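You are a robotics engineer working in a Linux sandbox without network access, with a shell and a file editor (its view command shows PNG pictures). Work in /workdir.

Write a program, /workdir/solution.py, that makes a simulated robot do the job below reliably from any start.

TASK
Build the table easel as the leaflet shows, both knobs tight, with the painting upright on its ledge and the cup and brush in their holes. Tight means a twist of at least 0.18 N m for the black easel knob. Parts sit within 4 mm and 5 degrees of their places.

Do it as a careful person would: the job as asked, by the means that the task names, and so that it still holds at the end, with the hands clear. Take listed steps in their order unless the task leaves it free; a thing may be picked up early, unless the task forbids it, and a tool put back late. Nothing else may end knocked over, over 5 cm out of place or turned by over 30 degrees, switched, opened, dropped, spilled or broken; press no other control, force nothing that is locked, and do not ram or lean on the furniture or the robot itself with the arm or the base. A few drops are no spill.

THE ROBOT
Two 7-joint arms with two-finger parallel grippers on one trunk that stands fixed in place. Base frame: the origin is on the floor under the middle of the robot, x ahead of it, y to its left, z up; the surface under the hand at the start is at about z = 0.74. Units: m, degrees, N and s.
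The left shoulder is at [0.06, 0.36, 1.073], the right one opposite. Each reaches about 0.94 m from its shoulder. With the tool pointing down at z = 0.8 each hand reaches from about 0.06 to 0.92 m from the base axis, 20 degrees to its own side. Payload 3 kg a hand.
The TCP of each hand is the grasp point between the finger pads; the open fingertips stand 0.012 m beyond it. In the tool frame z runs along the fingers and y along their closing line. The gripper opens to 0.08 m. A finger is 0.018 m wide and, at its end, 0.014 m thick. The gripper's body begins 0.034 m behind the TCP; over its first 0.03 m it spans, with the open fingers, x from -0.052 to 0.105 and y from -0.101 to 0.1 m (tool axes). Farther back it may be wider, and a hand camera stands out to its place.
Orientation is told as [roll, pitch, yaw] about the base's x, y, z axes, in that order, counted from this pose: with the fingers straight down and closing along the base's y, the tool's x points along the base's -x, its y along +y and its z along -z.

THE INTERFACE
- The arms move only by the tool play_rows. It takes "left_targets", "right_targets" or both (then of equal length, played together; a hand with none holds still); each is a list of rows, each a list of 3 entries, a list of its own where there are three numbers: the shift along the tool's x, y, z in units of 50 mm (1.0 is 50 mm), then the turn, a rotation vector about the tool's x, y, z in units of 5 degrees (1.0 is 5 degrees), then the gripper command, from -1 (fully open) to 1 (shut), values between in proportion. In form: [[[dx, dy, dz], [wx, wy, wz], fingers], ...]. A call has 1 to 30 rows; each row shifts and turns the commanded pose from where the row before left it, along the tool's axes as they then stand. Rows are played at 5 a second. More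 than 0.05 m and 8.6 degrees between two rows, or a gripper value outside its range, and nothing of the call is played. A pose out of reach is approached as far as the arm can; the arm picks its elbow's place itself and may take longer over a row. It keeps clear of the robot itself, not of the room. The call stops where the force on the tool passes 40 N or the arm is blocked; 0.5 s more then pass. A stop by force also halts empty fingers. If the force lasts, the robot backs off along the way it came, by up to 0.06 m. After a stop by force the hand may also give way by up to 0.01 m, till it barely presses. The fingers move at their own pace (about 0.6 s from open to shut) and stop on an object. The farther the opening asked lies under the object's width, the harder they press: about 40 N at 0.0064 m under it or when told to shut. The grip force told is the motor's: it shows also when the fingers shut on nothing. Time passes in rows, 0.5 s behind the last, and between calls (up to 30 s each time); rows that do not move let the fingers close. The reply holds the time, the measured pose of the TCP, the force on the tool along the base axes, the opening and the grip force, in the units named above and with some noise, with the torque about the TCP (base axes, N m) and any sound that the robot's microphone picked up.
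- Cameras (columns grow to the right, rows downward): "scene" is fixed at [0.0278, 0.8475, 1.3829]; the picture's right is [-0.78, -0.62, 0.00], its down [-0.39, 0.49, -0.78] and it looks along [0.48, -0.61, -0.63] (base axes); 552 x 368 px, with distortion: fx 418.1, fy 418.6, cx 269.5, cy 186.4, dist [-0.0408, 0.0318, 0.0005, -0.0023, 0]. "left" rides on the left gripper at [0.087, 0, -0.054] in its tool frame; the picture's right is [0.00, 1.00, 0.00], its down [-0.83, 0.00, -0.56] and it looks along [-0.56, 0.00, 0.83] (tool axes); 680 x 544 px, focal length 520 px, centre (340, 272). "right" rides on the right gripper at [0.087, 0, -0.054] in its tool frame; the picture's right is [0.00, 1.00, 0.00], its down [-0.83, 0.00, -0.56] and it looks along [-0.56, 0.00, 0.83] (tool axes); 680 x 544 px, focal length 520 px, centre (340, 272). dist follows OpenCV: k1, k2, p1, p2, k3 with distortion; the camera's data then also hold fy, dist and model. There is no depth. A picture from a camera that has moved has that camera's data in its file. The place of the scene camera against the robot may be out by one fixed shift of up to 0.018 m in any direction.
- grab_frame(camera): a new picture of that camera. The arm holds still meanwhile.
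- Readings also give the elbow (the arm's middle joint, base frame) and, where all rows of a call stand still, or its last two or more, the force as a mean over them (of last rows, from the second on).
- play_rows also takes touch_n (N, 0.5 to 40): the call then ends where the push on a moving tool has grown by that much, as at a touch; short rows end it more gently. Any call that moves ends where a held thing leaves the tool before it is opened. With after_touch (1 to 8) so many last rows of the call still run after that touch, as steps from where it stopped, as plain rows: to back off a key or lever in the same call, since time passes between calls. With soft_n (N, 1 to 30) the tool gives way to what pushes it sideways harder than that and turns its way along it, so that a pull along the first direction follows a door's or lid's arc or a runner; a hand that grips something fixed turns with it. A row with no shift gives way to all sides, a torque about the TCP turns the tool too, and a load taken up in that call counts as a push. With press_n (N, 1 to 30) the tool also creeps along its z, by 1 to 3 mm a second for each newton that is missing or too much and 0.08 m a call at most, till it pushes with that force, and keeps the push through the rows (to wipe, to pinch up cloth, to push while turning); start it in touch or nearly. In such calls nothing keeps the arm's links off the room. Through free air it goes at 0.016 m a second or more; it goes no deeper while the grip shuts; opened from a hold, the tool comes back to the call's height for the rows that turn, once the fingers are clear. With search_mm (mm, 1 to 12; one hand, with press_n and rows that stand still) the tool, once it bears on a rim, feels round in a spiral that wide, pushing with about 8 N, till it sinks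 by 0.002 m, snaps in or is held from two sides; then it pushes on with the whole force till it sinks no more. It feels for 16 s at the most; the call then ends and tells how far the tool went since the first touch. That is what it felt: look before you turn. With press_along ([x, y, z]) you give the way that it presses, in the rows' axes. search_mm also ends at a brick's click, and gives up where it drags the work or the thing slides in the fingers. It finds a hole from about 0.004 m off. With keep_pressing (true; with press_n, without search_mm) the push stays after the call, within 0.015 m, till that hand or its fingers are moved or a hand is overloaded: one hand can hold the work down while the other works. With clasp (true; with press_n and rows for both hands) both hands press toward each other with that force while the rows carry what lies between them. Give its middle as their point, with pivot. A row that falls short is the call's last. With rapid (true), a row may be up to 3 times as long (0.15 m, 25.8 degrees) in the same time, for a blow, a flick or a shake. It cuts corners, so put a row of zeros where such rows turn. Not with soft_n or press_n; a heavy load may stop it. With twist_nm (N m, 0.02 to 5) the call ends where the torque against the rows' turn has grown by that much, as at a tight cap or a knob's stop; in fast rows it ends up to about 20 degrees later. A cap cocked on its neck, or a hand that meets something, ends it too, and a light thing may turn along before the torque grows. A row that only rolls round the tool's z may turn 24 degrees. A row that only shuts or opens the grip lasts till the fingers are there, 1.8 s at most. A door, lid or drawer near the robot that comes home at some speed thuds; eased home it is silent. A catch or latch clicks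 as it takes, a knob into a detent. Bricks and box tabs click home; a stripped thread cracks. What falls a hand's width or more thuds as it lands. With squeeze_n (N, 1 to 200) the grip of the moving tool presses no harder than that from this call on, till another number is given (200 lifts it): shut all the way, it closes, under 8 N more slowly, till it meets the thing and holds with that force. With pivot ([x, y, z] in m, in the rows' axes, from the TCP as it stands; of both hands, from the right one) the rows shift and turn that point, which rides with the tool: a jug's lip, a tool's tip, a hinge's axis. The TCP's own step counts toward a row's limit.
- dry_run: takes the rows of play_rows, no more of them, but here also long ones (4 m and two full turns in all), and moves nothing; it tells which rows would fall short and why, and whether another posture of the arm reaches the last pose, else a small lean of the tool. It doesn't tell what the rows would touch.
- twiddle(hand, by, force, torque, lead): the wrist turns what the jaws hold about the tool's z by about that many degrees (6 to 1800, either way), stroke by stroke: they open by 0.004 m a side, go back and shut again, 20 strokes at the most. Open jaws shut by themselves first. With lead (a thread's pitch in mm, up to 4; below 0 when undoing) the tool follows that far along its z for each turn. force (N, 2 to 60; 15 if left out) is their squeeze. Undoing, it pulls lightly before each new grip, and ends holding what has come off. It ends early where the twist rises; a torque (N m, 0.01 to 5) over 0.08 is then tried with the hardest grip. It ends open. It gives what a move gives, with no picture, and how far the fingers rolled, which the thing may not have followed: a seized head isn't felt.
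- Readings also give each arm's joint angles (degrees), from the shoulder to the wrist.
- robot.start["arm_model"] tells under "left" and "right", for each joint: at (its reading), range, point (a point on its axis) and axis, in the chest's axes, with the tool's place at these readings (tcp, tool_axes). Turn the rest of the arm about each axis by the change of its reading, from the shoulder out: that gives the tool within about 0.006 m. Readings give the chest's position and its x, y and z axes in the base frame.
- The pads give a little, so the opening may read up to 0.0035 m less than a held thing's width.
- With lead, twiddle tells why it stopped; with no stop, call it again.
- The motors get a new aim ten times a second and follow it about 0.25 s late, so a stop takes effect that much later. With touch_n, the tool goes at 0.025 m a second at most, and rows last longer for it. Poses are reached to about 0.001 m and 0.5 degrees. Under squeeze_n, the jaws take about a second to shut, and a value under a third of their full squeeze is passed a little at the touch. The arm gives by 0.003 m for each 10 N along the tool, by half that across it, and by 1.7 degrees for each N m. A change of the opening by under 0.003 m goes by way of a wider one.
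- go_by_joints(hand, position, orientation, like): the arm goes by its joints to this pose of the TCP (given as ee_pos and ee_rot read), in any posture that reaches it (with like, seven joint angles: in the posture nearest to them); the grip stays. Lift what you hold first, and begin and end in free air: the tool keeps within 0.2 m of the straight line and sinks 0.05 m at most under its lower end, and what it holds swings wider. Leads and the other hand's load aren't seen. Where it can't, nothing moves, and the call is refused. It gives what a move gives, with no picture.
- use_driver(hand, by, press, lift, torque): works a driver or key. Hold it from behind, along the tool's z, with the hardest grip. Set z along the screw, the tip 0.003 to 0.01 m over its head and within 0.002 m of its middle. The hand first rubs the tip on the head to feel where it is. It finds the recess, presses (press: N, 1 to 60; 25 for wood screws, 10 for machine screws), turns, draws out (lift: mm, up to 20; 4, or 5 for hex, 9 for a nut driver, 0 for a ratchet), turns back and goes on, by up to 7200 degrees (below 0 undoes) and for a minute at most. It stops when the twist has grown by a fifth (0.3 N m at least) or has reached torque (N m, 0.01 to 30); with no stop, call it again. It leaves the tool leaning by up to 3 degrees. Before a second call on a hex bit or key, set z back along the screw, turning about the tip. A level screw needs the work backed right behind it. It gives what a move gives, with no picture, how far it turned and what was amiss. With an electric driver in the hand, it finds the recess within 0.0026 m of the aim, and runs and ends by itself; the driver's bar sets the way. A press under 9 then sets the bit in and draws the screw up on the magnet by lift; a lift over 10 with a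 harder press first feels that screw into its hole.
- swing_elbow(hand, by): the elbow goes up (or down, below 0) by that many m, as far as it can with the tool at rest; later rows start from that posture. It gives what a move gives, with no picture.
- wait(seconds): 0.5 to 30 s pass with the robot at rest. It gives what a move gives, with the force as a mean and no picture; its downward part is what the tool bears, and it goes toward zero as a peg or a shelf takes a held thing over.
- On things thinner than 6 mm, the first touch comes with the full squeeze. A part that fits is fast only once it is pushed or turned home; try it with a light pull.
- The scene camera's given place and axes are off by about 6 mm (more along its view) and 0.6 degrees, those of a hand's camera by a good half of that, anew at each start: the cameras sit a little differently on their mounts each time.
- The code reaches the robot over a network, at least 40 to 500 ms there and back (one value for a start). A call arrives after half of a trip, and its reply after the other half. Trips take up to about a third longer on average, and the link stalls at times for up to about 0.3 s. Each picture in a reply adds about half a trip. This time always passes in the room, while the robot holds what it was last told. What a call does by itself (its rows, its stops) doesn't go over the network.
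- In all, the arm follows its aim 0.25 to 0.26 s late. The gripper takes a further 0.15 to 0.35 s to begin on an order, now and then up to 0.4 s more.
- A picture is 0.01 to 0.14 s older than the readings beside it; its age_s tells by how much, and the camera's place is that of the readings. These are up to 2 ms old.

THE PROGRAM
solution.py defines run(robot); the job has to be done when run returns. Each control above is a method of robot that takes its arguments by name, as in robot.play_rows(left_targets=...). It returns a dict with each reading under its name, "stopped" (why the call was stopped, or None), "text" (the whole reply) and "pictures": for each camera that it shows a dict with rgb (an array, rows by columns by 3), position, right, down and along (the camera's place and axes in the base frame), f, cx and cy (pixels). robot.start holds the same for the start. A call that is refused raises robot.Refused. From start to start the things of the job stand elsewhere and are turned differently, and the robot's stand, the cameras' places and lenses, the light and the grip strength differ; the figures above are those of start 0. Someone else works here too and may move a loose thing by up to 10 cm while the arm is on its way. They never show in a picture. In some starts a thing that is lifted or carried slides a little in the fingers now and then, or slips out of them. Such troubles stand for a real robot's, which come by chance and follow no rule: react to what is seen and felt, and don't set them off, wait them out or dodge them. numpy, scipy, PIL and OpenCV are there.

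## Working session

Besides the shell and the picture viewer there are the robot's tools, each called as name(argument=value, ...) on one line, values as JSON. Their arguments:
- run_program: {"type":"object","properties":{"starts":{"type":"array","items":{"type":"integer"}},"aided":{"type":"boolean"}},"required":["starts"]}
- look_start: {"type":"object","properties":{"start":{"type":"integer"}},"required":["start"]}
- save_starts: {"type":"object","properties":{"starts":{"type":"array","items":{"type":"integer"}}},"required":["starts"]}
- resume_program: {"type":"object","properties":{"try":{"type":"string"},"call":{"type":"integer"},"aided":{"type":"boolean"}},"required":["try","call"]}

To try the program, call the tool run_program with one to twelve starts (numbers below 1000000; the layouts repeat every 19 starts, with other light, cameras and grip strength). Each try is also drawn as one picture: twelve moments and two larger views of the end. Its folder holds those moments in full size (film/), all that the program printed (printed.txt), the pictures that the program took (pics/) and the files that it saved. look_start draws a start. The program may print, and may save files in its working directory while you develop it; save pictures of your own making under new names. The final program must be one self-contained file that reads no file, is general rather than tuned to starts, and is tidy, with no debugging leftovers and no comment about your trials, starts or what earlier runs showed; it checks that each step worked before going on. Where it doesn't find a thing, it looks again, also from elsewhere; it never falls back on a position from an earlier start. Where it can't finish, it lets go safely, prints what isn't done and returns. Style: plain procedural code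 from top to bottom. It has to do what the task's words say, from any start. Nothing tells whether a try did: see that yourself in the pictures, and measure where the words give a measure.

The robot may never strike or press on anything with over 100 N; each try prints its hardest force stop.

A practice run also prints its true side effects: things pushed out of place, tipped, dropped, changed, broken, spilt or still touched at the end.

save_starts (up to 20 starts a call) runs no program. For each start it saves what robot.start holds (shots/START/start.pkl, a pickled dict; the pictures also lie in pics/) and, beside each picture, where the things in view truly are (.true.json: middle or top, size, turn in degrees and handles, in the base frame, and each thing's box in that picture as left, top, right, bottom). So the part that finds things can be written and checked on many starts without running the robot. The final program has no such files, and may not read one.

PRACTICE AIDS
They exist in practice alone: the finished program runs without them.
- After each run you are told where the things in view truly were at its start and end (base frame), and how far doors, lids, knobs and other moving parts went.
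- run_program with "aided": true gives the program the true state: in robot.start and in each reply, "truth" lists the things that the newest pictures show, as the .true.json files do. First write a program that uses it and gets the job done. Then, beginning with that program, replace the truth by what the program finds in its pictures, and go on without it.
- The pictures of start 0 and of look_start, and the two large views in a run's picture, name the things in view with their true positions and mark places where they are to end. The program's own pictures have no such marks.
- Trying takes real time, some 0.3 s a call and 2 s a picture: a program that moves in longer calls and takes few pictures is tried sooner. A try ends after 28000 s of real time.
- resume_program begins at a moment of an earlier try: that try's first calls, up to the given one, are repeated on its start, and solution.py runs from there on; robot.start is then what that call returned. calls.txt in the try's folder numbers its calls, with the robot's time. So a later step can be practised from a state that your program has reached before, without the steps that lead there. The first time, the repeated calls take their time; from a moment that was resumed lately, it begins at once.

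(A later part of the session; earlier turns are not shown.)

View /workdir/dev/m0.png

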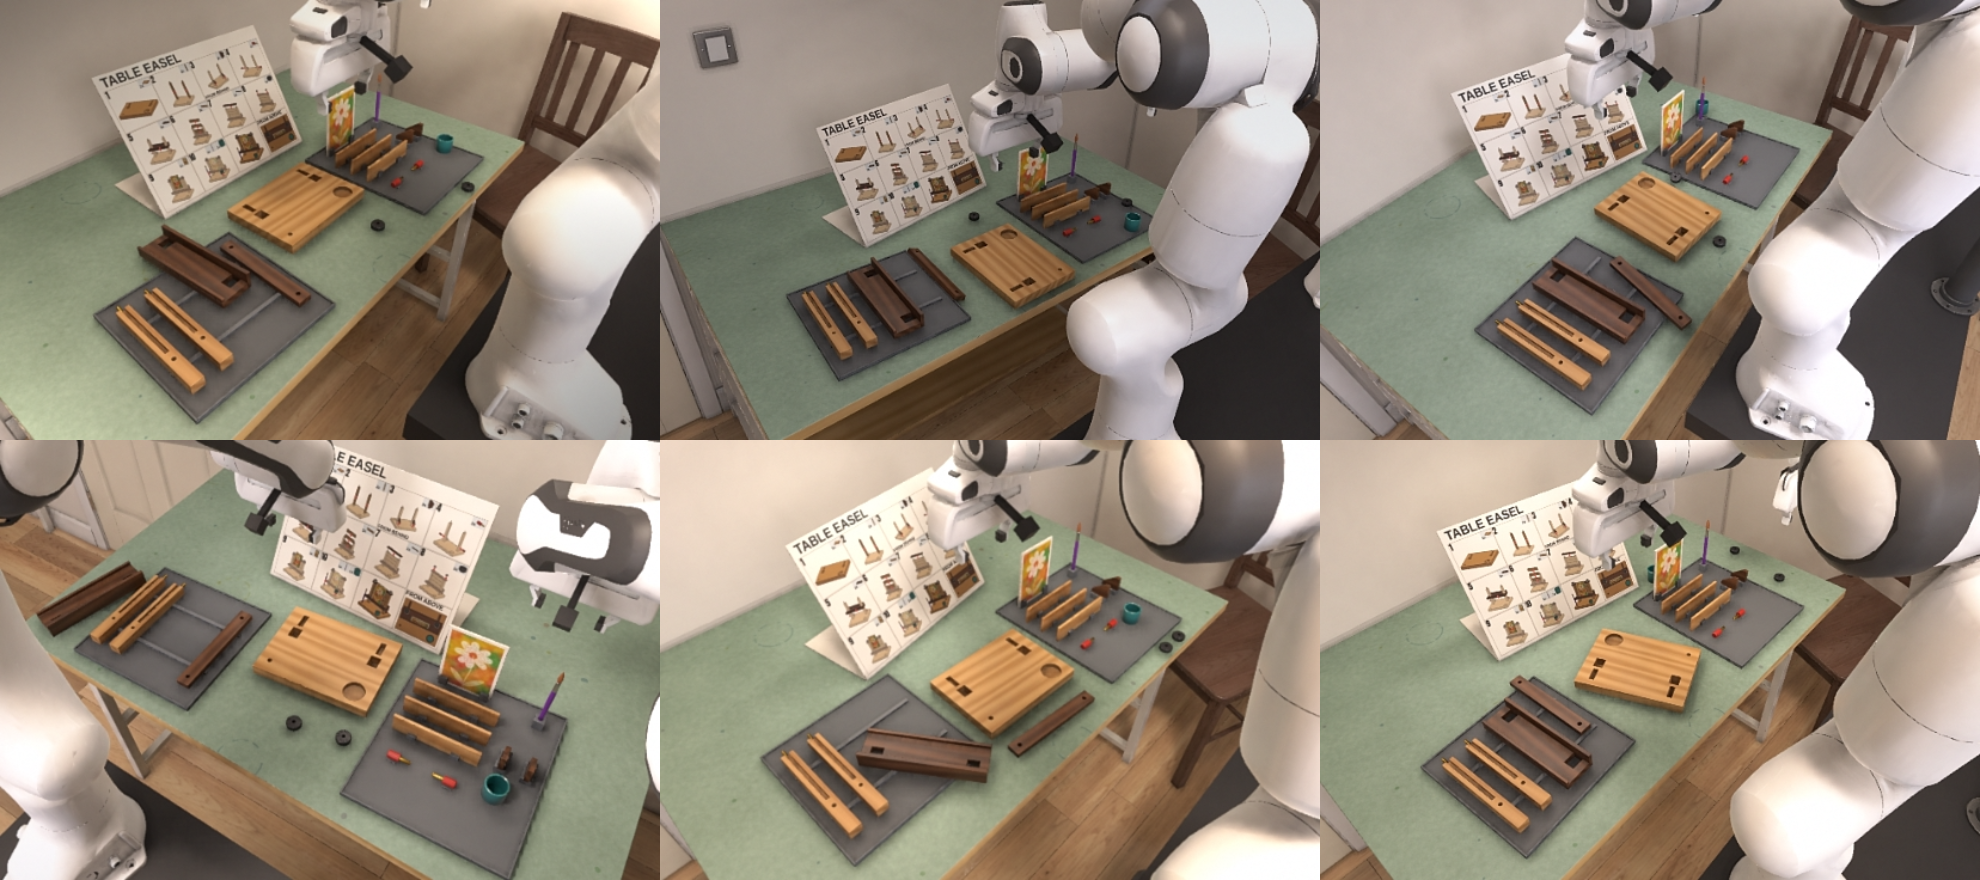

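View /workdir/dev/m6.png

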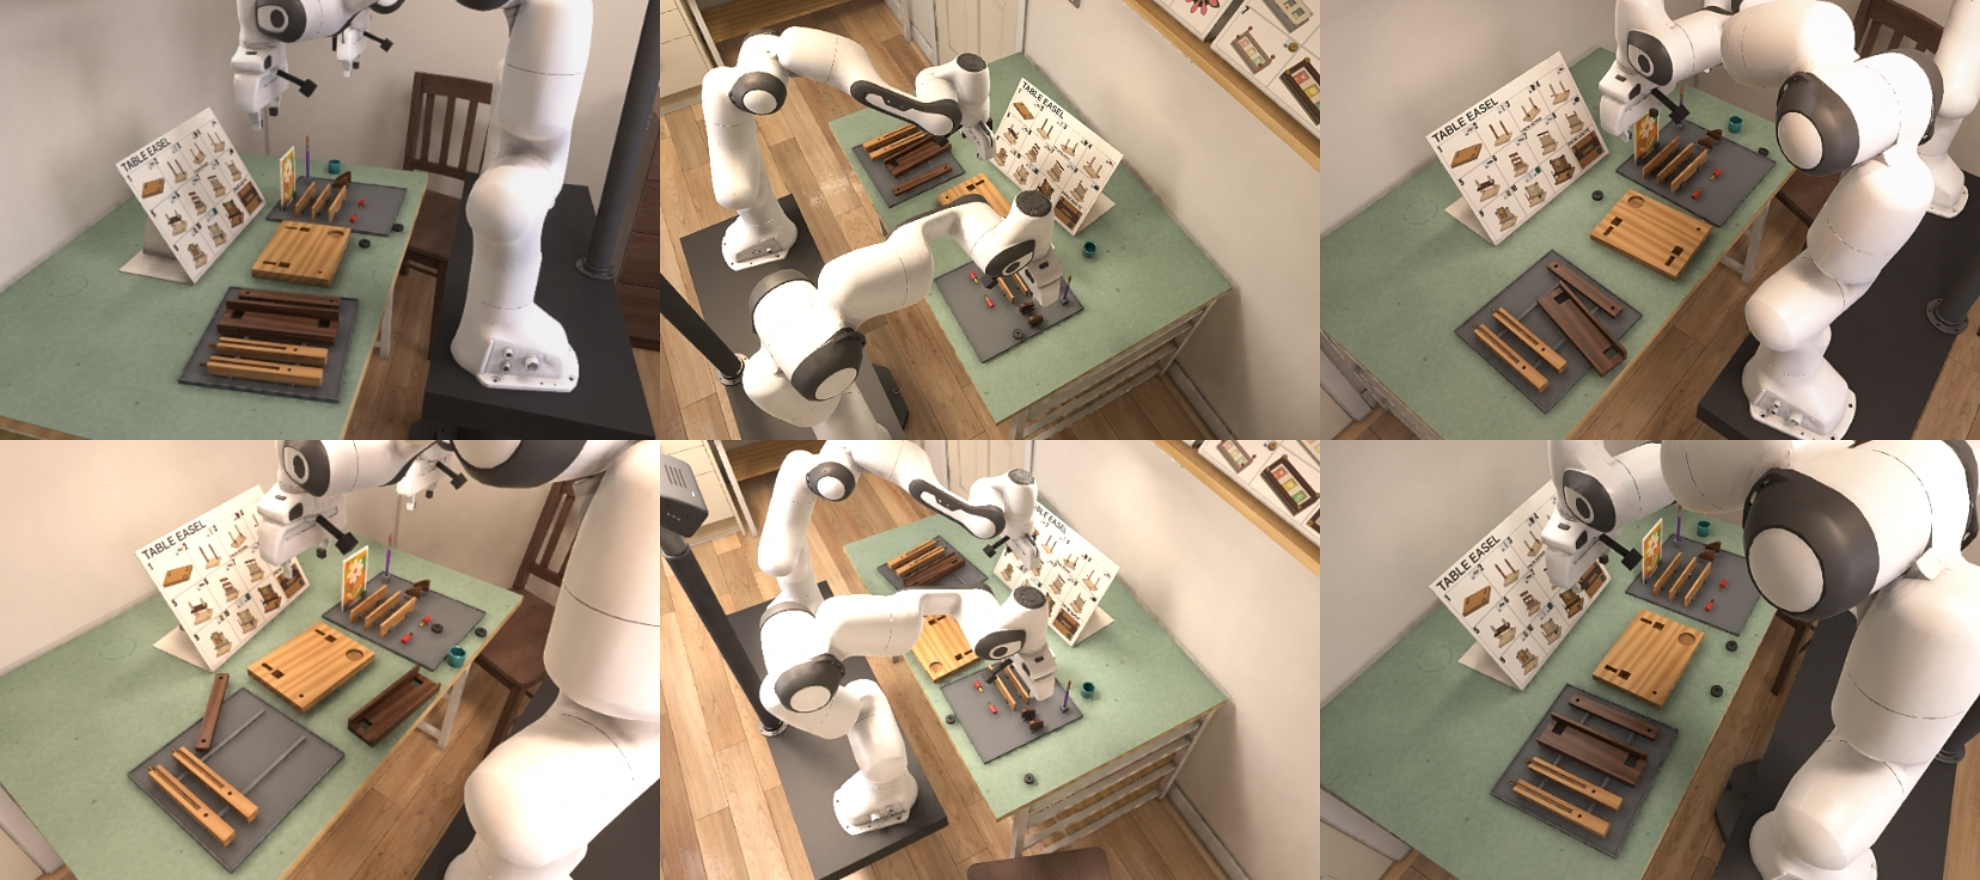

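View /workdir/dev/m12.png

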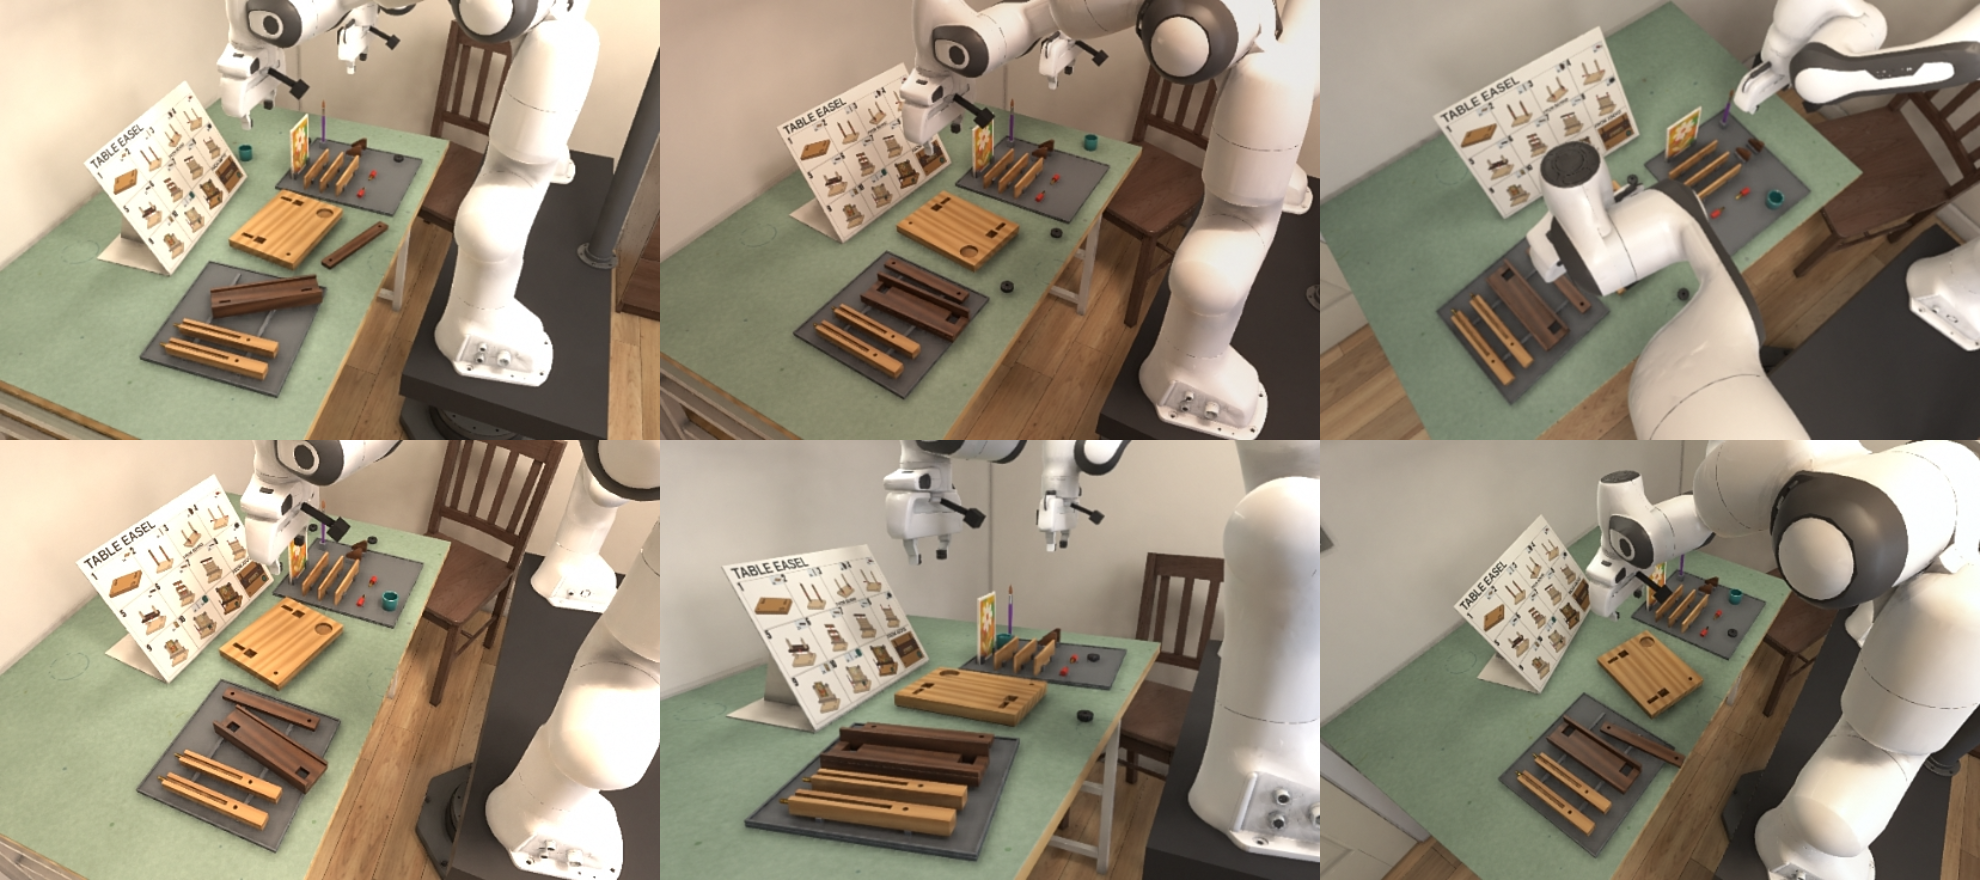

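```bash
cd /workdir; cat > dev/tab.py <<'E'
import json
for nm in ['easel base','easel ledge','easel top rail','easel upright','flower painting','teal dipper','black easel knob']:
    print(nm)
    for i in range(19):
        th={}
        for c in ['scene','left','right']:
            for t in json.load(open(f'shots/{i}/pics/000_{c}.true.json'))['things']:
                th[(t['name'],tuple(t['centre']))]=t
        print(i,' | '.join('%s y%d t%d'%(t['centre'],t['yaw'],t['tilt']) for k,t in sorted(th.items()) if k[0]==nm))
names=set()
for i in range(19):
    for t in json.load(open(f'shots/{i}/pics/000_scene.true.json'))['things']: names.add((t['name'],tuple(t['size'])))
print(names)
E
python3 dev/tab.py
```

```text
easel base
0 [0.592, 0.234, 0.753] y-89 t0
1 [0.559, 0.178, 0.753] y1 t0
2 [0.452, 0.136, 0.753] y-5 t0
3 [0.548, 0.237, 0.753] y-84 t0
4 [0.58, 0.14, 0.753] y-92 t0
5 [0.533, 0.145, 0.753] y25 t0
6 [0.495, 0.131, 0.753] y-87 t0
7 [0.656, 0.13, 0.753] y-84 t0
8 [0.489, 0.207, 0.753] y5 t0
9 [0.592, 0.148, 0.753] y-94 t0
10 [0.389, 0.031, 0.753] y-85 t0
11 [0.49, 0.095, 0.753] y-90 t0
12 [0.539, 0.189, 0.753] y-97 t0
13 [0.639, 0.198, 0.753] y173 t0
14 [0.63, 0.162, 0.753] y2 t0
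15 [0.642, 0.14, 0.753] y-104 t0
16 [0.535, 0.18, 0.753] y2 t0
17 [0.531, 0.146, 0.753] y-18 t0
18 [0.63, 0.248, 0.753] y162 t0
easel ledge
0 [0.607, 0.501, 0.768] y-178 t1
1 [0.615, 0.477, 0.769] y178 t0
2 [0.425, 0.423, 0.769] y-180 t0
3 [0.425, 0.754, 0.762] y164 t3
4 [0.546, 0.375, 0.769] y36 t1
5 [0.542, 0.428, 0.769] y-175 t0
6 [0.453, 0.415, 0.769] y-173 t0
7 [0.583, 0.424, 0.769] y8 t0
8 [0.447, 0.512, 0.769] y168 t1
9 [0.376, 0.134, 0.757] y-96 t0
10 [0.51, 0.326, 0.769] y-169 t0
11 [0.477, 0.373, 0.769] y-177 t0
12 [0.476, 0.426, 0.769] y34 t0
13 [0.576, 0.465, 0.769] y-179 t0
14 [0.619, 0.426, 0.769] y-174 t0
15 [0.532, 0.417, 0.769] y-13 t0
16 [0.494, 0.468, 0.769] y-167 t0
17 [0.504, 0.425, 0.769] y178 t0
18 [0.54, 0.516, 0.769] y-7 t0
easel top rail
0 [0.503, 0.428, 0.758] y-3 t0
1 [0.634, 0.337, 0.751] y-2 t25
2 [0.343, 0.335, 0.757] y167 t1
3 [0.452, 0.437, 0.758] y2 t0
4 [0.442, 0.15, 0.746] y-95 t0
5 [0.6, 0.347, 0.758] y3 t0
6 [0.463, 0.325, 0.758] y7 t0
7 [0.551, 0.328, 0.758] y2 t0
8 [0.512, 0.428, 0.758] y-3 t0
9 [0.657, 0.384, 0.756] y128 t1
10 [0.612, 0.042, 0.746] y-62 t0
11 [0.482, 0.282, 0.758] y3 t0
12 [0.368, 0.177, 0.746] y-112 t0
13 [0.606, 0.383, 0.758] y-2 t0
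14 [0.629, 0.336, 0.758] y6 t0
15 [0.575, 0.332, 0.758] y0 t0
16 [0.514, 0.38, 0.758] y13 t0
17 [0.427, 0.342, 0.758] y6 t1
18 [0.548, 0.436, 0.758] y-2 t0
easel upright
0 [0.515, 0.596, 0.762] y-1 t90 | [0.518, 0.648, 0.762] y-1 t90
1 [0.622, 0.554, 0.762] y10 t90 | [0.624, 0.606, 0.762] y10 t90
2 [0.428, 0.5, 0.762] y9 t90 | [0.428, 0.552, 0.762] y9 t90
3 [0.449, 0.657, 0.762] y30 t90 | [0.451, 0.605, 0.762] y30 t90
4 [0.623, 0.545, 0.762] y13 t90 | [0.624, 0.493, 0.762] y13 t90
5 [0.535, 0.558, 0.762] y12 t90 | [0.539, 0.506, 0.762] y12 t90
6 [0.441, 0.544, 0.762] y15 t90 | [0.447, 0.493, 0.762] y15 t90
7 [0.546, 0.548, 0.762] y11 t90 | [0.548, 0.496, 0.762] y11 t90
8 [0.524, 0.596, 0.762] y5 t90 | [0.526, 0.648, 0.762] y5 t90
9 [0.528, 0.5, 0.762] y15 t90 | [0.528, 0.552, 0.762] y15 t90
10 [0.488, 0.454, 0.762] y29 t90 | [0.498, 0.403, 0.762] y29 t90
11 [0.474, 0.502, 0.762] y11 t90 | [0.476, 0.45, 0.762] y11 t90
12 [0.497, 0.608, 0.762] y8 t90 | [0.501, 0.556, 0.762] y8 t90
13 [0.616, 0.551, 0.762] y3 t90 | [0.618, 0.603, 0.762] y3 t90
14 [0.608, 0.555, 0.762] y14 t90 | [0.614, 0.503, 0.762] y14 t90
15 [0.578, 0.5, 0.762] y10 t90 | [0.578, 0.552, 0.762] y10 t90
16 [0.468, 0.595, 0.762] y21 t90 | [0.479, 0.544, 0.762] y21 t90
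17 [0.51, 0.503, 0.762] y7 t90 | [0.512, 0.554, 0.762] y7 t90
18 [0.558, 0.603, 0.762] y4 t90 | [0.56, 0.655, 0.762] y4 t90
flower painting
0 [0.67, -0.015, 0.821] y-90 t0
1 [0.77, -0.065, 0.821] y-90 t0
2 [0.57, -0.115, 0.821] y-90 t0
3 [0.623, -0.013, 0.821] y-88 t0
4 [0.72, -0.115, 0.821] y-90 t0
5 [0.67, -0.115, 0.821] y-90 t0
6 [0.62, -0.115, 0.821] y-90 t0
7 [0.72, -0.115, 0.821] y-90 t0
8 [0.67, -0.015, 0.821] y-90 t0
9 [0.67, -0.115, 0.821] y-90 t0
10 [0.62, -0.215, 0.821] y-90 t0
11 [0.628, -0.173, 0.821] y-90 t0
12 [0.62, -0.065, 0.821] y-90 t0
13 [0.72, -0.065, 0.821] y-90 t0
14 [0.72, -0.115, 0.821] y-90 t0
15 [0.72, -0.115, 0.821] y-90 t0
16 [0.62, -0.058, 0.821] y-85 t0
17 [0.67, -0.115, 0.821] y-90 t0
18 [0.72, -0.015, 0.821] y-90 t0
teal dipper
0 [0.466, -0.174, 0.763] y-108 t0
1 [0.5, -0.169, 0.763] y71 t0
2 [0.596, -0.335, 0.757] y-106 t0
3 [0.45, -0.141, 0.763] y132 t0
4 [0.507, -0.215, 0.763] y8 t0
5 [0.736, -0.142, 0.757] y-88 t0
6 [0.563, -0.383, 0.757] y-72 t0
7 [0.869, -0.157, 0.757] y-45 t0
8 [0.537, -0.261, 0.757] y37 t0
9 [0.346, -0.078, 0.757] y-42 t0
10 [0.707, -0.34, 0.757] y94 t0
11 [0.579, -0.417, 0.757] y-9 t0
12 [0.798, -0.076, 0.757] y-31 t0
13 [0.509, -0.328, 0.757] y111 t0
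14 [0.459, -0.202, 0.763] y103 t0
15 [0.454, -0.085, 0.763] y-123 t0
16 [0.618, -0.153, 0.763] y10 t0
17 [0.46, -0.256, 0.763] y178 t0
18 [0.399, -0.138, 0.757] y28 t0
black easel knob
0 [0.344, -0.06, 0.747] y90 t0
1 [0.581, -0.242, 0.753] y22 t3
2 [0.487, -0.003, 0.75] y11 t22
3 [0.392, 0.214, 0.747] y-18 t0
4 [0.395, -0.24, 0.747] y-94 t0
5 [0.65, -0.401, 0.747] y-24 t0
6 [0.369, 0.044, 0.747] y-94 t0
7 [0.717, -0.21, 0.753] y165 t0
8 [0.418, -0.216, 0.75] y-127 t23
9 [0.435, -0.15, 0.753] y-120 t0
10 [0.407, -0.503, 0.747] y-77 t0
11 [0.331, -0.032, 0.747] y-160 t0
12 [0.383, -0.223, 0.753] y39 t0
13 [0.448, 0.306, 0.747] y56 t0
14 [0.419, 0.128, 0.747] y-46 t0
15 [0.592, -0.357, 0.747] y-114 t0
16 [0.391, -0.151, 0.753] y109 t0
17 [0.402, -0.109, 0.753] y73 t0
18 [0.399, -0.039, 0.747] y170 t0
{('purple brush', (0.01, 0.01, 0.154)), ('easel base', (0.236, 0.176, 0.026)), ('flower painting', (0.105, 0.004, 0.15)), ('easel ledge', (0.224, 0.067, 0.034)), ('easel upright', (0.02, 0.024, 0.217)), ('easel top rail', (0.208, 0.028, 0.012)), ('black easel knob', (0.028, 0.027, 0.014)), ('easel brace', (0.01, 0.045, 0.047)), ('teal dipper', (0.04, 0.04, 0.034)), ('easel slat', (0.16, 0.006, 0.039)), ('red ledge peg', (0.014, 0.014, 0.042))}
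```

```bash
cd /workdir; cat > dev/lib0.py <<'E'
import numpy as np, cv2, pickle, os
from scipy.spatial.transform import Rotation as Rot
R0=np.diag([-1.,1,-1])
class S: pass
def init(robot):
    S.robot=robot; S.last=robot.start; S.grip={'left':-1,'right':-1}; S.n=0
def rpy(r,p,y): return Rot.from_euler('xyz',[r,p,y],degrees=True).as_matrix()@R0
def pose(h):
    return np.array(S.last[h+'_ee_pos']), rpy(*S.last[h+'_ee_rot'])
def upd(r):
    S.last={**S.last,**r}; return r
def rows(p0,Ra,p1,Rb,g,step=0.045,ang=8.0):
    rv=Rot.from_matrix(Ra.T@Rb).as_rotvec()
    n=int(max(1,np.ceil(np.linalg.norm(p1-p0)/step),np.ceil(np.degrees(np.linalg.norm(rv))/ang)))
    out=[];R=Ra
    for i in range(n):
        out.append([list(map(float,R.T@(p1-p0)/n/0.05)),list(map(float,np.degrees(rv)/n/5)),float(g)])
        R=R@Rot.from_rotvec(rv/n).as_matrix()
    return out
def move(h,p,R=None,g=None,step=0.045,ang=8.0,**kw):
    p0,Ra=pose(h)
    if R is None: R=Ra
    if g is not None: S.grip[h]=g
    rs=rows(p0,Ra,np.array(p,float),R,S.grip[h],step,ang)
    for i in range(0,len(rs),30):
        r=upd(S.robot.play_rows(**{h+'_targets':rs[i:i+30]},**kw))
        if r['stopped']: print('STOP',r['stopped']); break
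    return r
def snap(cam,name):
    r=S.robot.grab_frame(camera=cam)
    upd(r)
    pic=r['pictures'][cam]
    pickle.dump(r,open(name+'.pkl','wb'))
    cv2.imwrite(name+'.png',np.ascontiguousarray(pic['rgb'][::-1,::-1,::-1]) if cam!='scene' else pic['rgb'][...,::-1])
    return pic
def campose(target,dist,R):
    al=R@np.array([-0.5636,0,0.826])
    return np.array(target)-al*dist-R@np.array([0.087,0,-0.054])
E
cat > solution.py <<'E'
import sys,os,time
def run(robot):
    print(os.getcwd(), os.path.exists('/workdir/dev/lib0.py'), sys.version, os.cpu_count())
    print([a for a in dir(robot)])
E
```

```text
(no output)
```

run_program(starts=[0])

```text
start 0: the program ran to its end; ended at 0 s after 0 calls; force stops 0; side effects: none; picture: runs/003_start0/film.png
truly, at the start (base frame, m): easel base middle [0.592, 0.234, 0.753], turned -89.0 degrees; easel upright middle [0.518, 0.648, 0.762], turned -1.0 degrees; easel brace middle [0.555, -0.13, 0.77], turned -90.0 degrees; red ledge peg middle [0.474, 0.026, 0.753], turned 0.0 degrees; easel upright middle [0.515, 0.596, 0.762], turned -1.0 degrees; easel brace middle [0.555, -0.175, 0.77], turned -90.0 degrees; red ledge peg middle [0.474, -0.056, 0.753], turned -180.0 degrees; easel ledge middle [0.607, 0.501, 0.768], turned -178.0 degrees; easel slat middle [0.53, -0.015, 0.765], turned -90.0 degrees; easel slat middle [0.575, -0.015, 0.765], turned -90.0 degrees; easel slat middle [0.62, -0.015, 0.765], turned -90.0 degrees; easel top rail middle [0.503, 0.428, 0.758], turned -3.0 degrees; flower painting middle [0.67, -0.015, 0.821], turned -90.0 degrees; teal dipper middle [0.466, -0.174, 0.763], turned -108.0 degrees; purple brush middle [0.66, -0.16, 0.823], turned -90.0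 degrees; black easel knob middle [0.344, -0.06, 0.747], turned 90.0 degrees
truly, at the end (base frame, m): easel base middle [0.592, 0.234, 0.753], turned -89.0 degrees; easel upright middle [0.518, 0.648, 0.762], turned -1.0 degrees; easel brace middle [0.555, -0.13, 0.77], turned -90.0 degrees; red ledge peg middle [0.474, 0.026, 0.753], turned 0.0 degrees; easel upright middle [0.515, 0.596, 0.762], turned -1.0 degrees; easel brace middle [0.555, -0.175, 0.77], turned -90.0 degrees; red ledge peg middle [0.474, -0.056, 0.753], turned -180.0 degrees; easel ledge middle [0.607, 0.501, 0.768], turned -178.0 degrees; easel slat middle [0.53, -0.015, 0.765], turned -90.0 degrees; easel slat middle [0.575, -0.015, 0.765], turned -90.0 degrees; easel slat middle [0.62, -0.015, 0.765], turned -90.0 degrees; easel top rail middle [0.503, 0.428, 0.758], turned -3.0 degrees; flower painting middle [0.67, -0.015, 0.821], turned -90.0 degrees; teal dipper middle [0.466, -0.174, 0.763], turned -108.0 degrees; purple brush middle [0.66, -0.16, 0.823], turned -90.0 degrees; black easel knob middle [0.344, -0.06, 0.747], turned 90.0 degrees
/workdir/runs/003_start0 True 3.13.15 (main, Aug  5 2026, 12:25:43) [GCC 15.3.0] 2
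['Refused', '__class__', '__delattr__', '__dict__', '__dir__', '__doc__', '__eq__', '__firstlineno__', '__format__', '__ge__', '__getattr__', '__getattribute__', '__getstate__', '__gt__', '__hash__', '__init__', '__init_subclass__', '__le__', '__lt__', '__module__', '__ne__', '__new__', '__reduce__', '__reduce_ex__', '__repr__', '__setattr__', '__sizeof__', '__static_attributes__', '__str__', '__subclasshook__', '__weakref__', '_answer', '_n', 'start']
```

```bash
cd /workdir; cat > solution.py <<'E'
import sys,os,time
sys.path.insert(0,'/workdir/dev')
from lib0 import *
def run(robot):
    init(robot)
    R=rpy(0,-25,0)
    move('left',campose([0.86,0.224,0.88],0.40,R),R); snap('left','leaf_all'); print(S.last['text'])
    k=0
    for (x,z) in [(0.90,0.95),(0.86,0.875),(0.81,0.795)]:
        for y in [0.33,0.12]:
            R=rpy(0,-22,0)
            p=campose([x,y,z],0.20,R)
            if z<0.8 and y<0.2: p=campose([x,y+0.03,z],0.24,R)
            r=move('left',p,R); print(p,pose('left')[0]); snap('left','leaf_%d'%k); k+=1
E
```

```text
(no output)
```

run_program(starts=[0])

```text
start 0: the program ran to its end; ended at 15 s after 14 calls; force stops 0; side effects: none; picture: runs/004_start0/film.png
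truly, at the start (base frame, m): easel base middle [0.592, 0.234, 0.753], turned -89.0 degrees; easel upright middle [0.518, 0.648, 0.762], turned -1.0 degrees; easel brace middle [0.555, -0.13, 0.77], turned -90.0 degrees; red ledge peg middle [0.474, 0.026, 0.753], turned 0.0 degrees; easel upright middle [0.515, 0.596, 0.762], turned -1.0 degrees; easel brace middle [0.555, -0.175, 0.77], turned -90.0 degrees; red ledge peg middle [0.474, -0.056, 0.753], turned -180.0 degrees; easel ledge middle [0.607, 0.501, 0.768], turned -178.0 degrees; easel slat middle [0.53, -0.015, 0.765], turned -90.0 degrees; easel slat middle [0.575, -0.015, 0.765], turned -90.0 degrees; easel slat middle [0.62, -0.015, 0.765], turned -90.0 degrees; easel top rail middle [0.503, 0.428, 0.758], turned -3.0 degrees; flower painting middle [0.67, -0.015, 0.821], turned -90.0 degrees; teal dipper middle [0.466, -0.174, 0.763], turned -108.0 degrees; purple brush middle [0.66, -0.16, 0.823], turned -90.0 degrees; black easel knob middle [0.344, -0.06, 0.747], turned 90.0 degrees
truly, at the end (base frame, m): easel base middle [0.592, 0.234, 0.753], turned -89.0 degrees; easel upright middle [0.518, 0.648, 0.762], turned -1.0 degrees; easel brace middle [0.555, -0.13, 0.77], turned -90.0 degrees; red ledge peg middle [0.474, 0.026, 0.753], turned 0.0 degrees; easel upright middle [0.515, 0.596, 0.762], turned -1.0 degrees; easel brace middle [0.555, -0.175, 0.77], turned -90.0 degrees; red ledge peg middle [0.474, -0.056, 0.753], turned -180.0 degrees; easel ledge middle [0.607, 0.501, 0.768], turned -178.0 degrees; easel slat middle [0.53, -0.015, 0.765], turned -90.0 degrees; easel slat middle [0.575, -0.015, 0.765], turned -90.0 degrees; easel slat middle [0.62, -0.015, 0.765], turned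 -90.0 degrees; easel top rail middle [0.503, 0.428, 0.758], turned -3.0 degrees; flower painting middle [0.67, -0.015, 0.821], turned -90.0 degrees; teal dipper middle [0.466, -0.174, 0.763], turned -108.0 degrees; purple brush middle [0.66, -0.16, 0.823], turned -90.0 degrees; black easel knob middle [0.344, -0.06, 0.747], turned 90.0 degrees
taken
[0.83449658 0.33       1.04346796] [0.8361 0.3303 1.0431]
[0.83449658 0.12       1.04346796] [0.8346 0.1203 1.0421]
[0.79449658 0.33       0.96846796] [0.7951 0.3335 0.9667]
[0.79449658 0.12       0.96846796] [0.7966 0.1175 0.9697]
[0.74449658 0.33       0.88846796] [0.745  0.3295 0.8881]
[0.71121714 0.15       0.91065699] [0.71   0.1503 0.9113]
```

View /workdir/runs/004_start0/leaf_all.png

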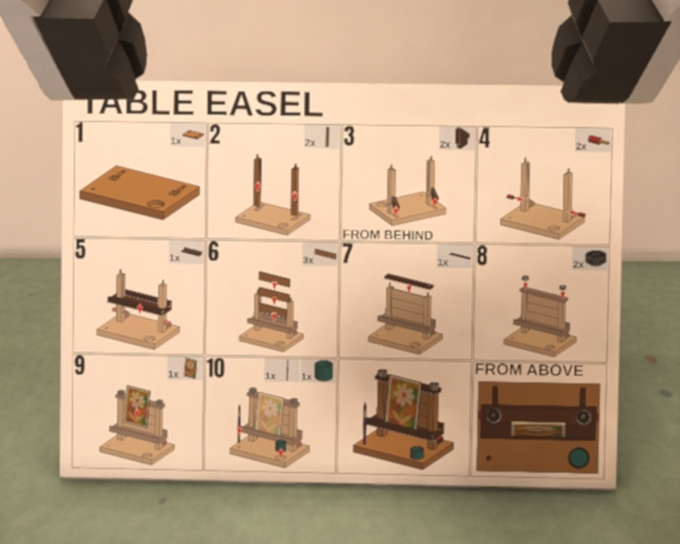

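```bash
cd /workdir; ls runs/004_start0 runs/004_start0/*/; cat runs/004_start0/calls.txt | cut -c1-200; python3 -c "
import cv2,numpy as np
a=[cv2.imread(f'runs/004_start0/leaf_{k}.png') for k in range(6)]
for i in range(3):
    cv2.imwrite(f'dev/l{i}.png',cv2.resize(np.hstack(a[2*i:2*i+2]),None,fx=1.4,fy=1.4,interpolation=cv2.INTER_CUBIC))
"
```

```text
runs/004_start0:
calls.txt
film
film.png
leaf_0.pkl
leaf_0.png
leaf_1.pkl
leaf_1.png
leaf_2.pkl
leaf_2.png
leaf_3.pkl
leaf_3.png
leaf_4.pkl
leaf_4.png
leaf_5.pkl
leaf_5.png
leaf_all.pkl
leaf_all.png
pics
printed.txt
solution.py

runs/004_start0/film/:
00_0s.png
01_0s.png
02_6s.png
03_6s.png
04_6s.png
05_6s.png
06_12s.png
07_12s.png
08_12s.png
09_12s.png
10_15s.png
11_15s.png

runs/004_start0/pics/:
000_left.json
000_left.png
000_right.json
000_right.png
000_scene.json
000_scene.png
002_left.json
002_left.png
004_left.json
004_left.png
007_left.json
007_left.png
009_left.json
009_left.png
011_left.json
011_left.png
014_left.json
014_left.png
016_left.json
016_left.png
1 1.4 s play_rows
2 1.4 s grab_frame
3 3.3 s play_rows
4 3.3 s grab_frame
5 5.7 s play_rows
6 5.8 s grab_frame
7 7.7 s play_rows
8 7.8 s grab_frame
9 9.5 s play_rows
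10 9.6 s grab_frame
11 12.2 s play_rows
12 12.3 s grab_frame
13 14.7 s play_rows
14 14.8 s grab_frame
```

View /workdir/dev/l0.png

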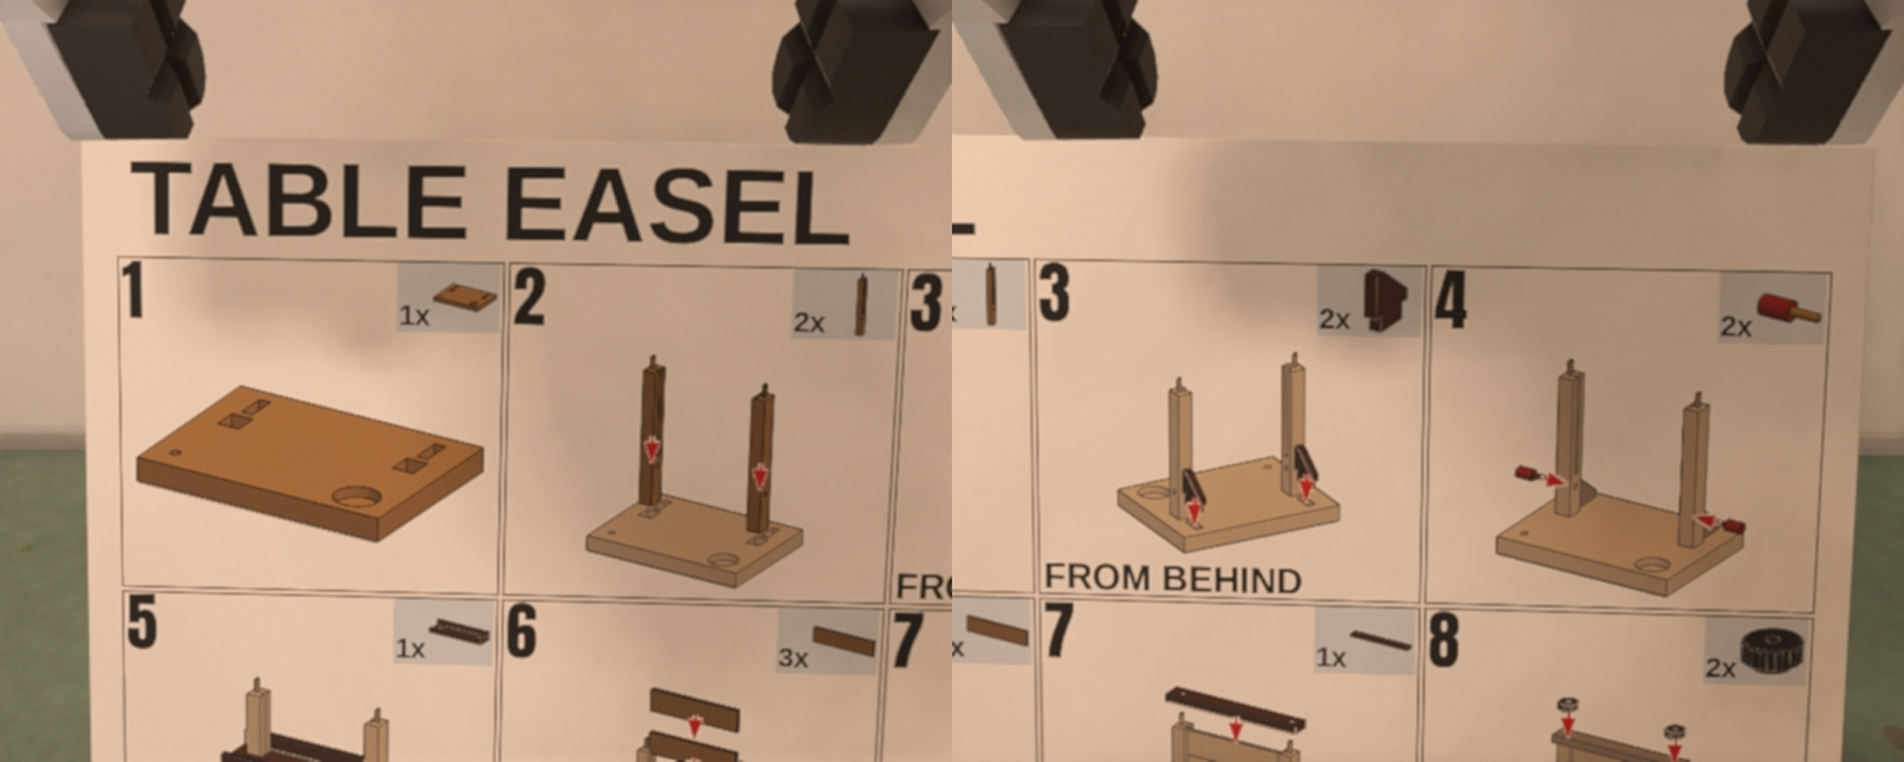

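View /workdir/dev/l1.png

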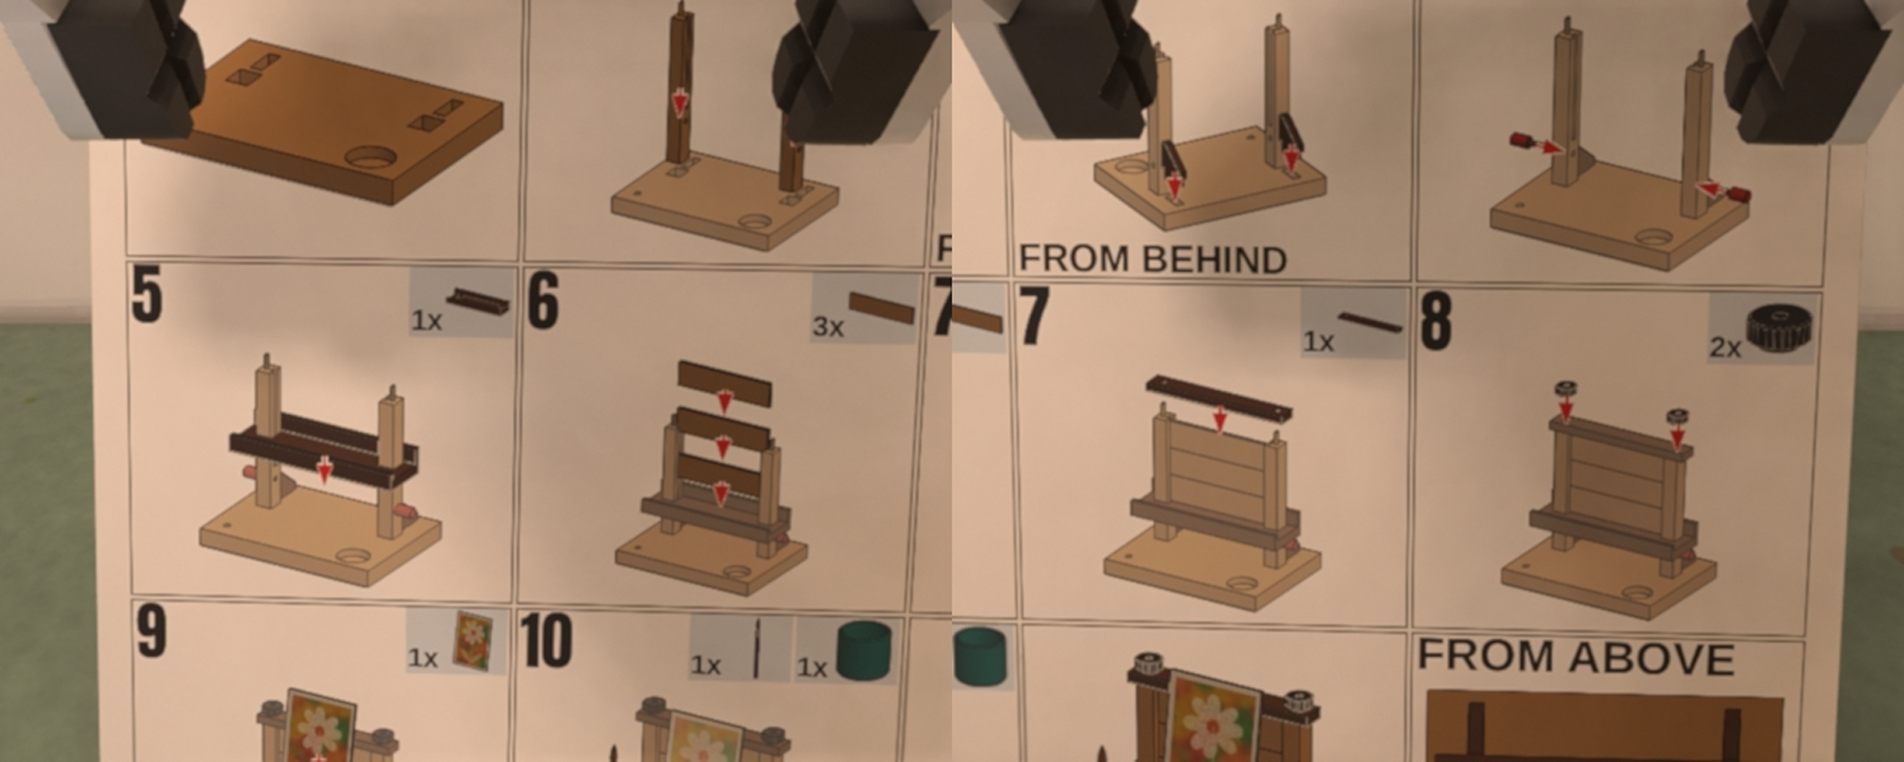

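View /workdir/dev/l2.png

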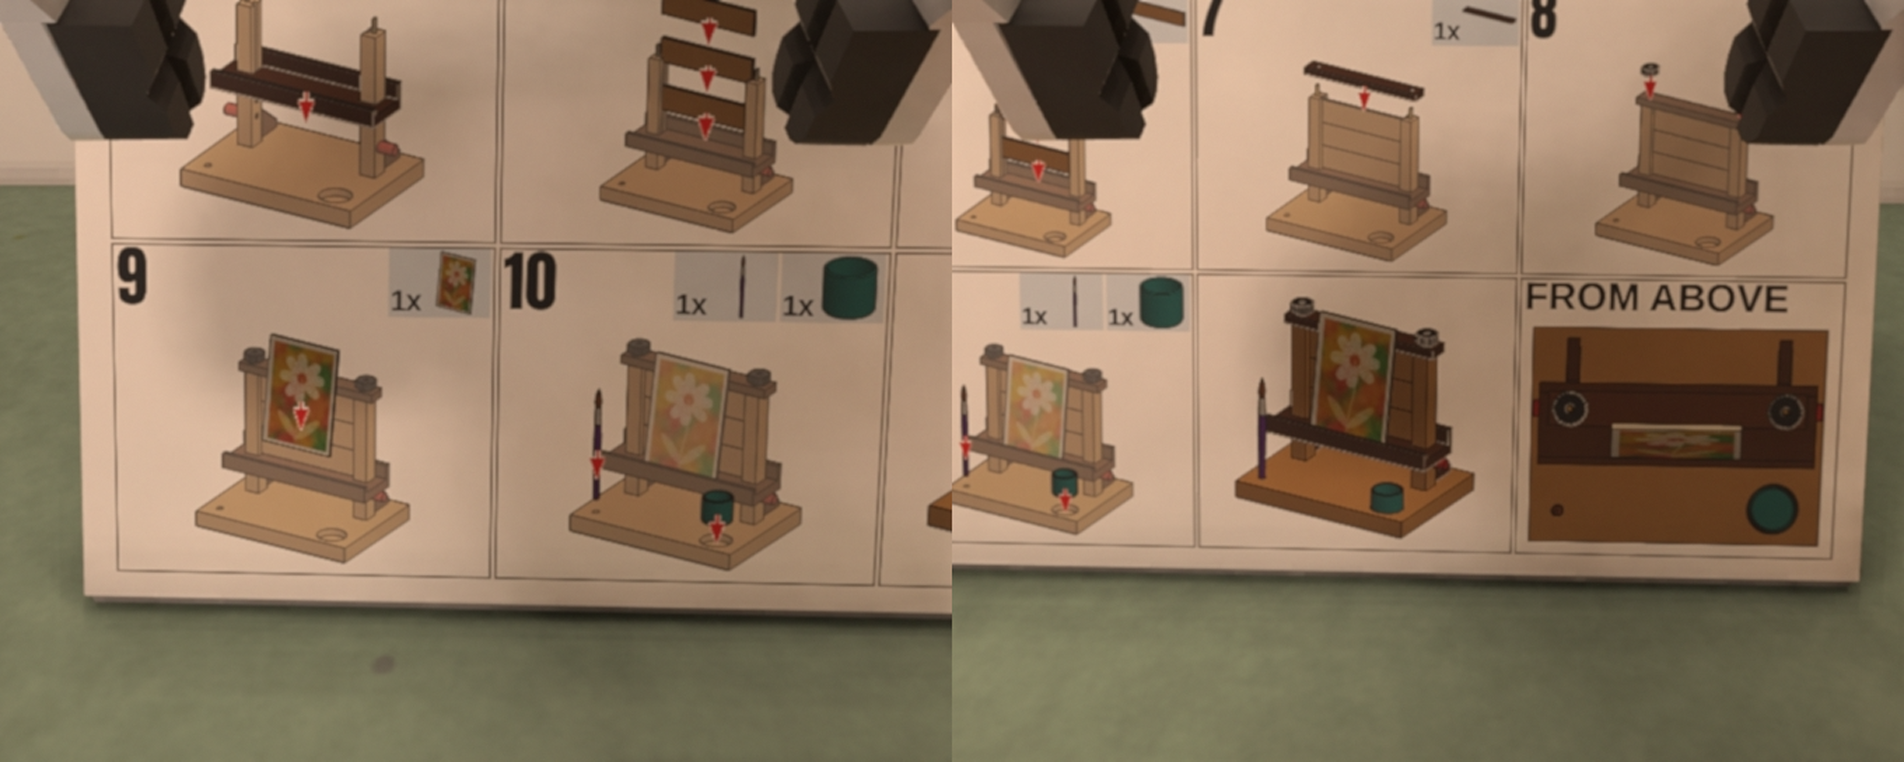

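```bash
cd /workdir; cat > solution.py <<'E'
import sys,os,time
sys.path.insert(0,'/workdir/dev')
from lib0 import *
def view(h,name,t,d,R):
    p=campose(t,d,R)
    p0,Ra=pose(h)
    if np.linalg.norm(p0[:2]-p[:2])>0.12 and min(p0[2],p[2])<0.95:
        move(h,[p0[0],p0[1],max(p0[2],0.97)]); move(h,[p[0],p[1],max(p[2],0.97)],R)
    move(h,p,R); 
    upd(S.robot.wait(seconds=0.5))
    print(name,p.round(4),pose(h)[0],S.last[h+'_ee_rot'],S.last[h+'_joint angles']); snap(h,name)
def run(robot):
    init(robot)
    D=rpy(0,34.3,0)
    view('left','base_top',[0.592,0.234,0.766],0.27,D)
    view('left','base_l',[0.63,0.32,0.766],0.16,D)
    view('left','base_r',[0.63,0.15,0.766],0.16,D)
    view('left','base_obl',[0.63,0.32,0.766],0.16,rpy(0,0,0))
    view('left','ledge_top',[0.607,0.48,0.766],0.30,D)
    view('left','ledge_end',[0.53,0.50,0.766],0.16,rpy(0,-15,0))
    view('left','ledge_end2',[0.53,0.50,0.766],0.16,D)
    view('left','up_top',[0.517,0.622,0.772],0.28,D)
    view('left','up_a',[0.46,0.622,0.772],0.16,D)
    view('left','up_b',[0.58,0.622,0.772],0.16,D)
    view('left','up_side',[0.517,0.60,0.762],0.22,rpy(0,-10,90))
    view('left','up_end',[0.60,0.622,0.762],0.16,rpy(0,-10,-90))
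    move('left',[0.45,0.45,1.05],rpy(0,0,0))
    view('right','tray_top',[0.56,-0.07,0.75],0.42,D)
    view('right','peg_top',[0.474,-0.015,0.753],0.16,D)
    view('right','peg_obl',[0.474,-0.015,0.753],0.16,rpy(0,-10,0))
    view('right','brace_top',[0.555,-0.15,0.77],0.16,rpy(0,10,0))
    view('right','brace_side',[0.555,-0.175,0.77],0.16,rpy(0,-20,90))
    view('right','cup',[0.466,-0.174,0.77],0.16,rpy(0,0,0))
    view('right','knob',[0.344,-0.06,0.75],0.15,rpy(0,0,0))
    view('right','paint',[0.66,-0.08,0.80],0.32,rpy(0,-20,0))
E
```

```text
(no output)
```

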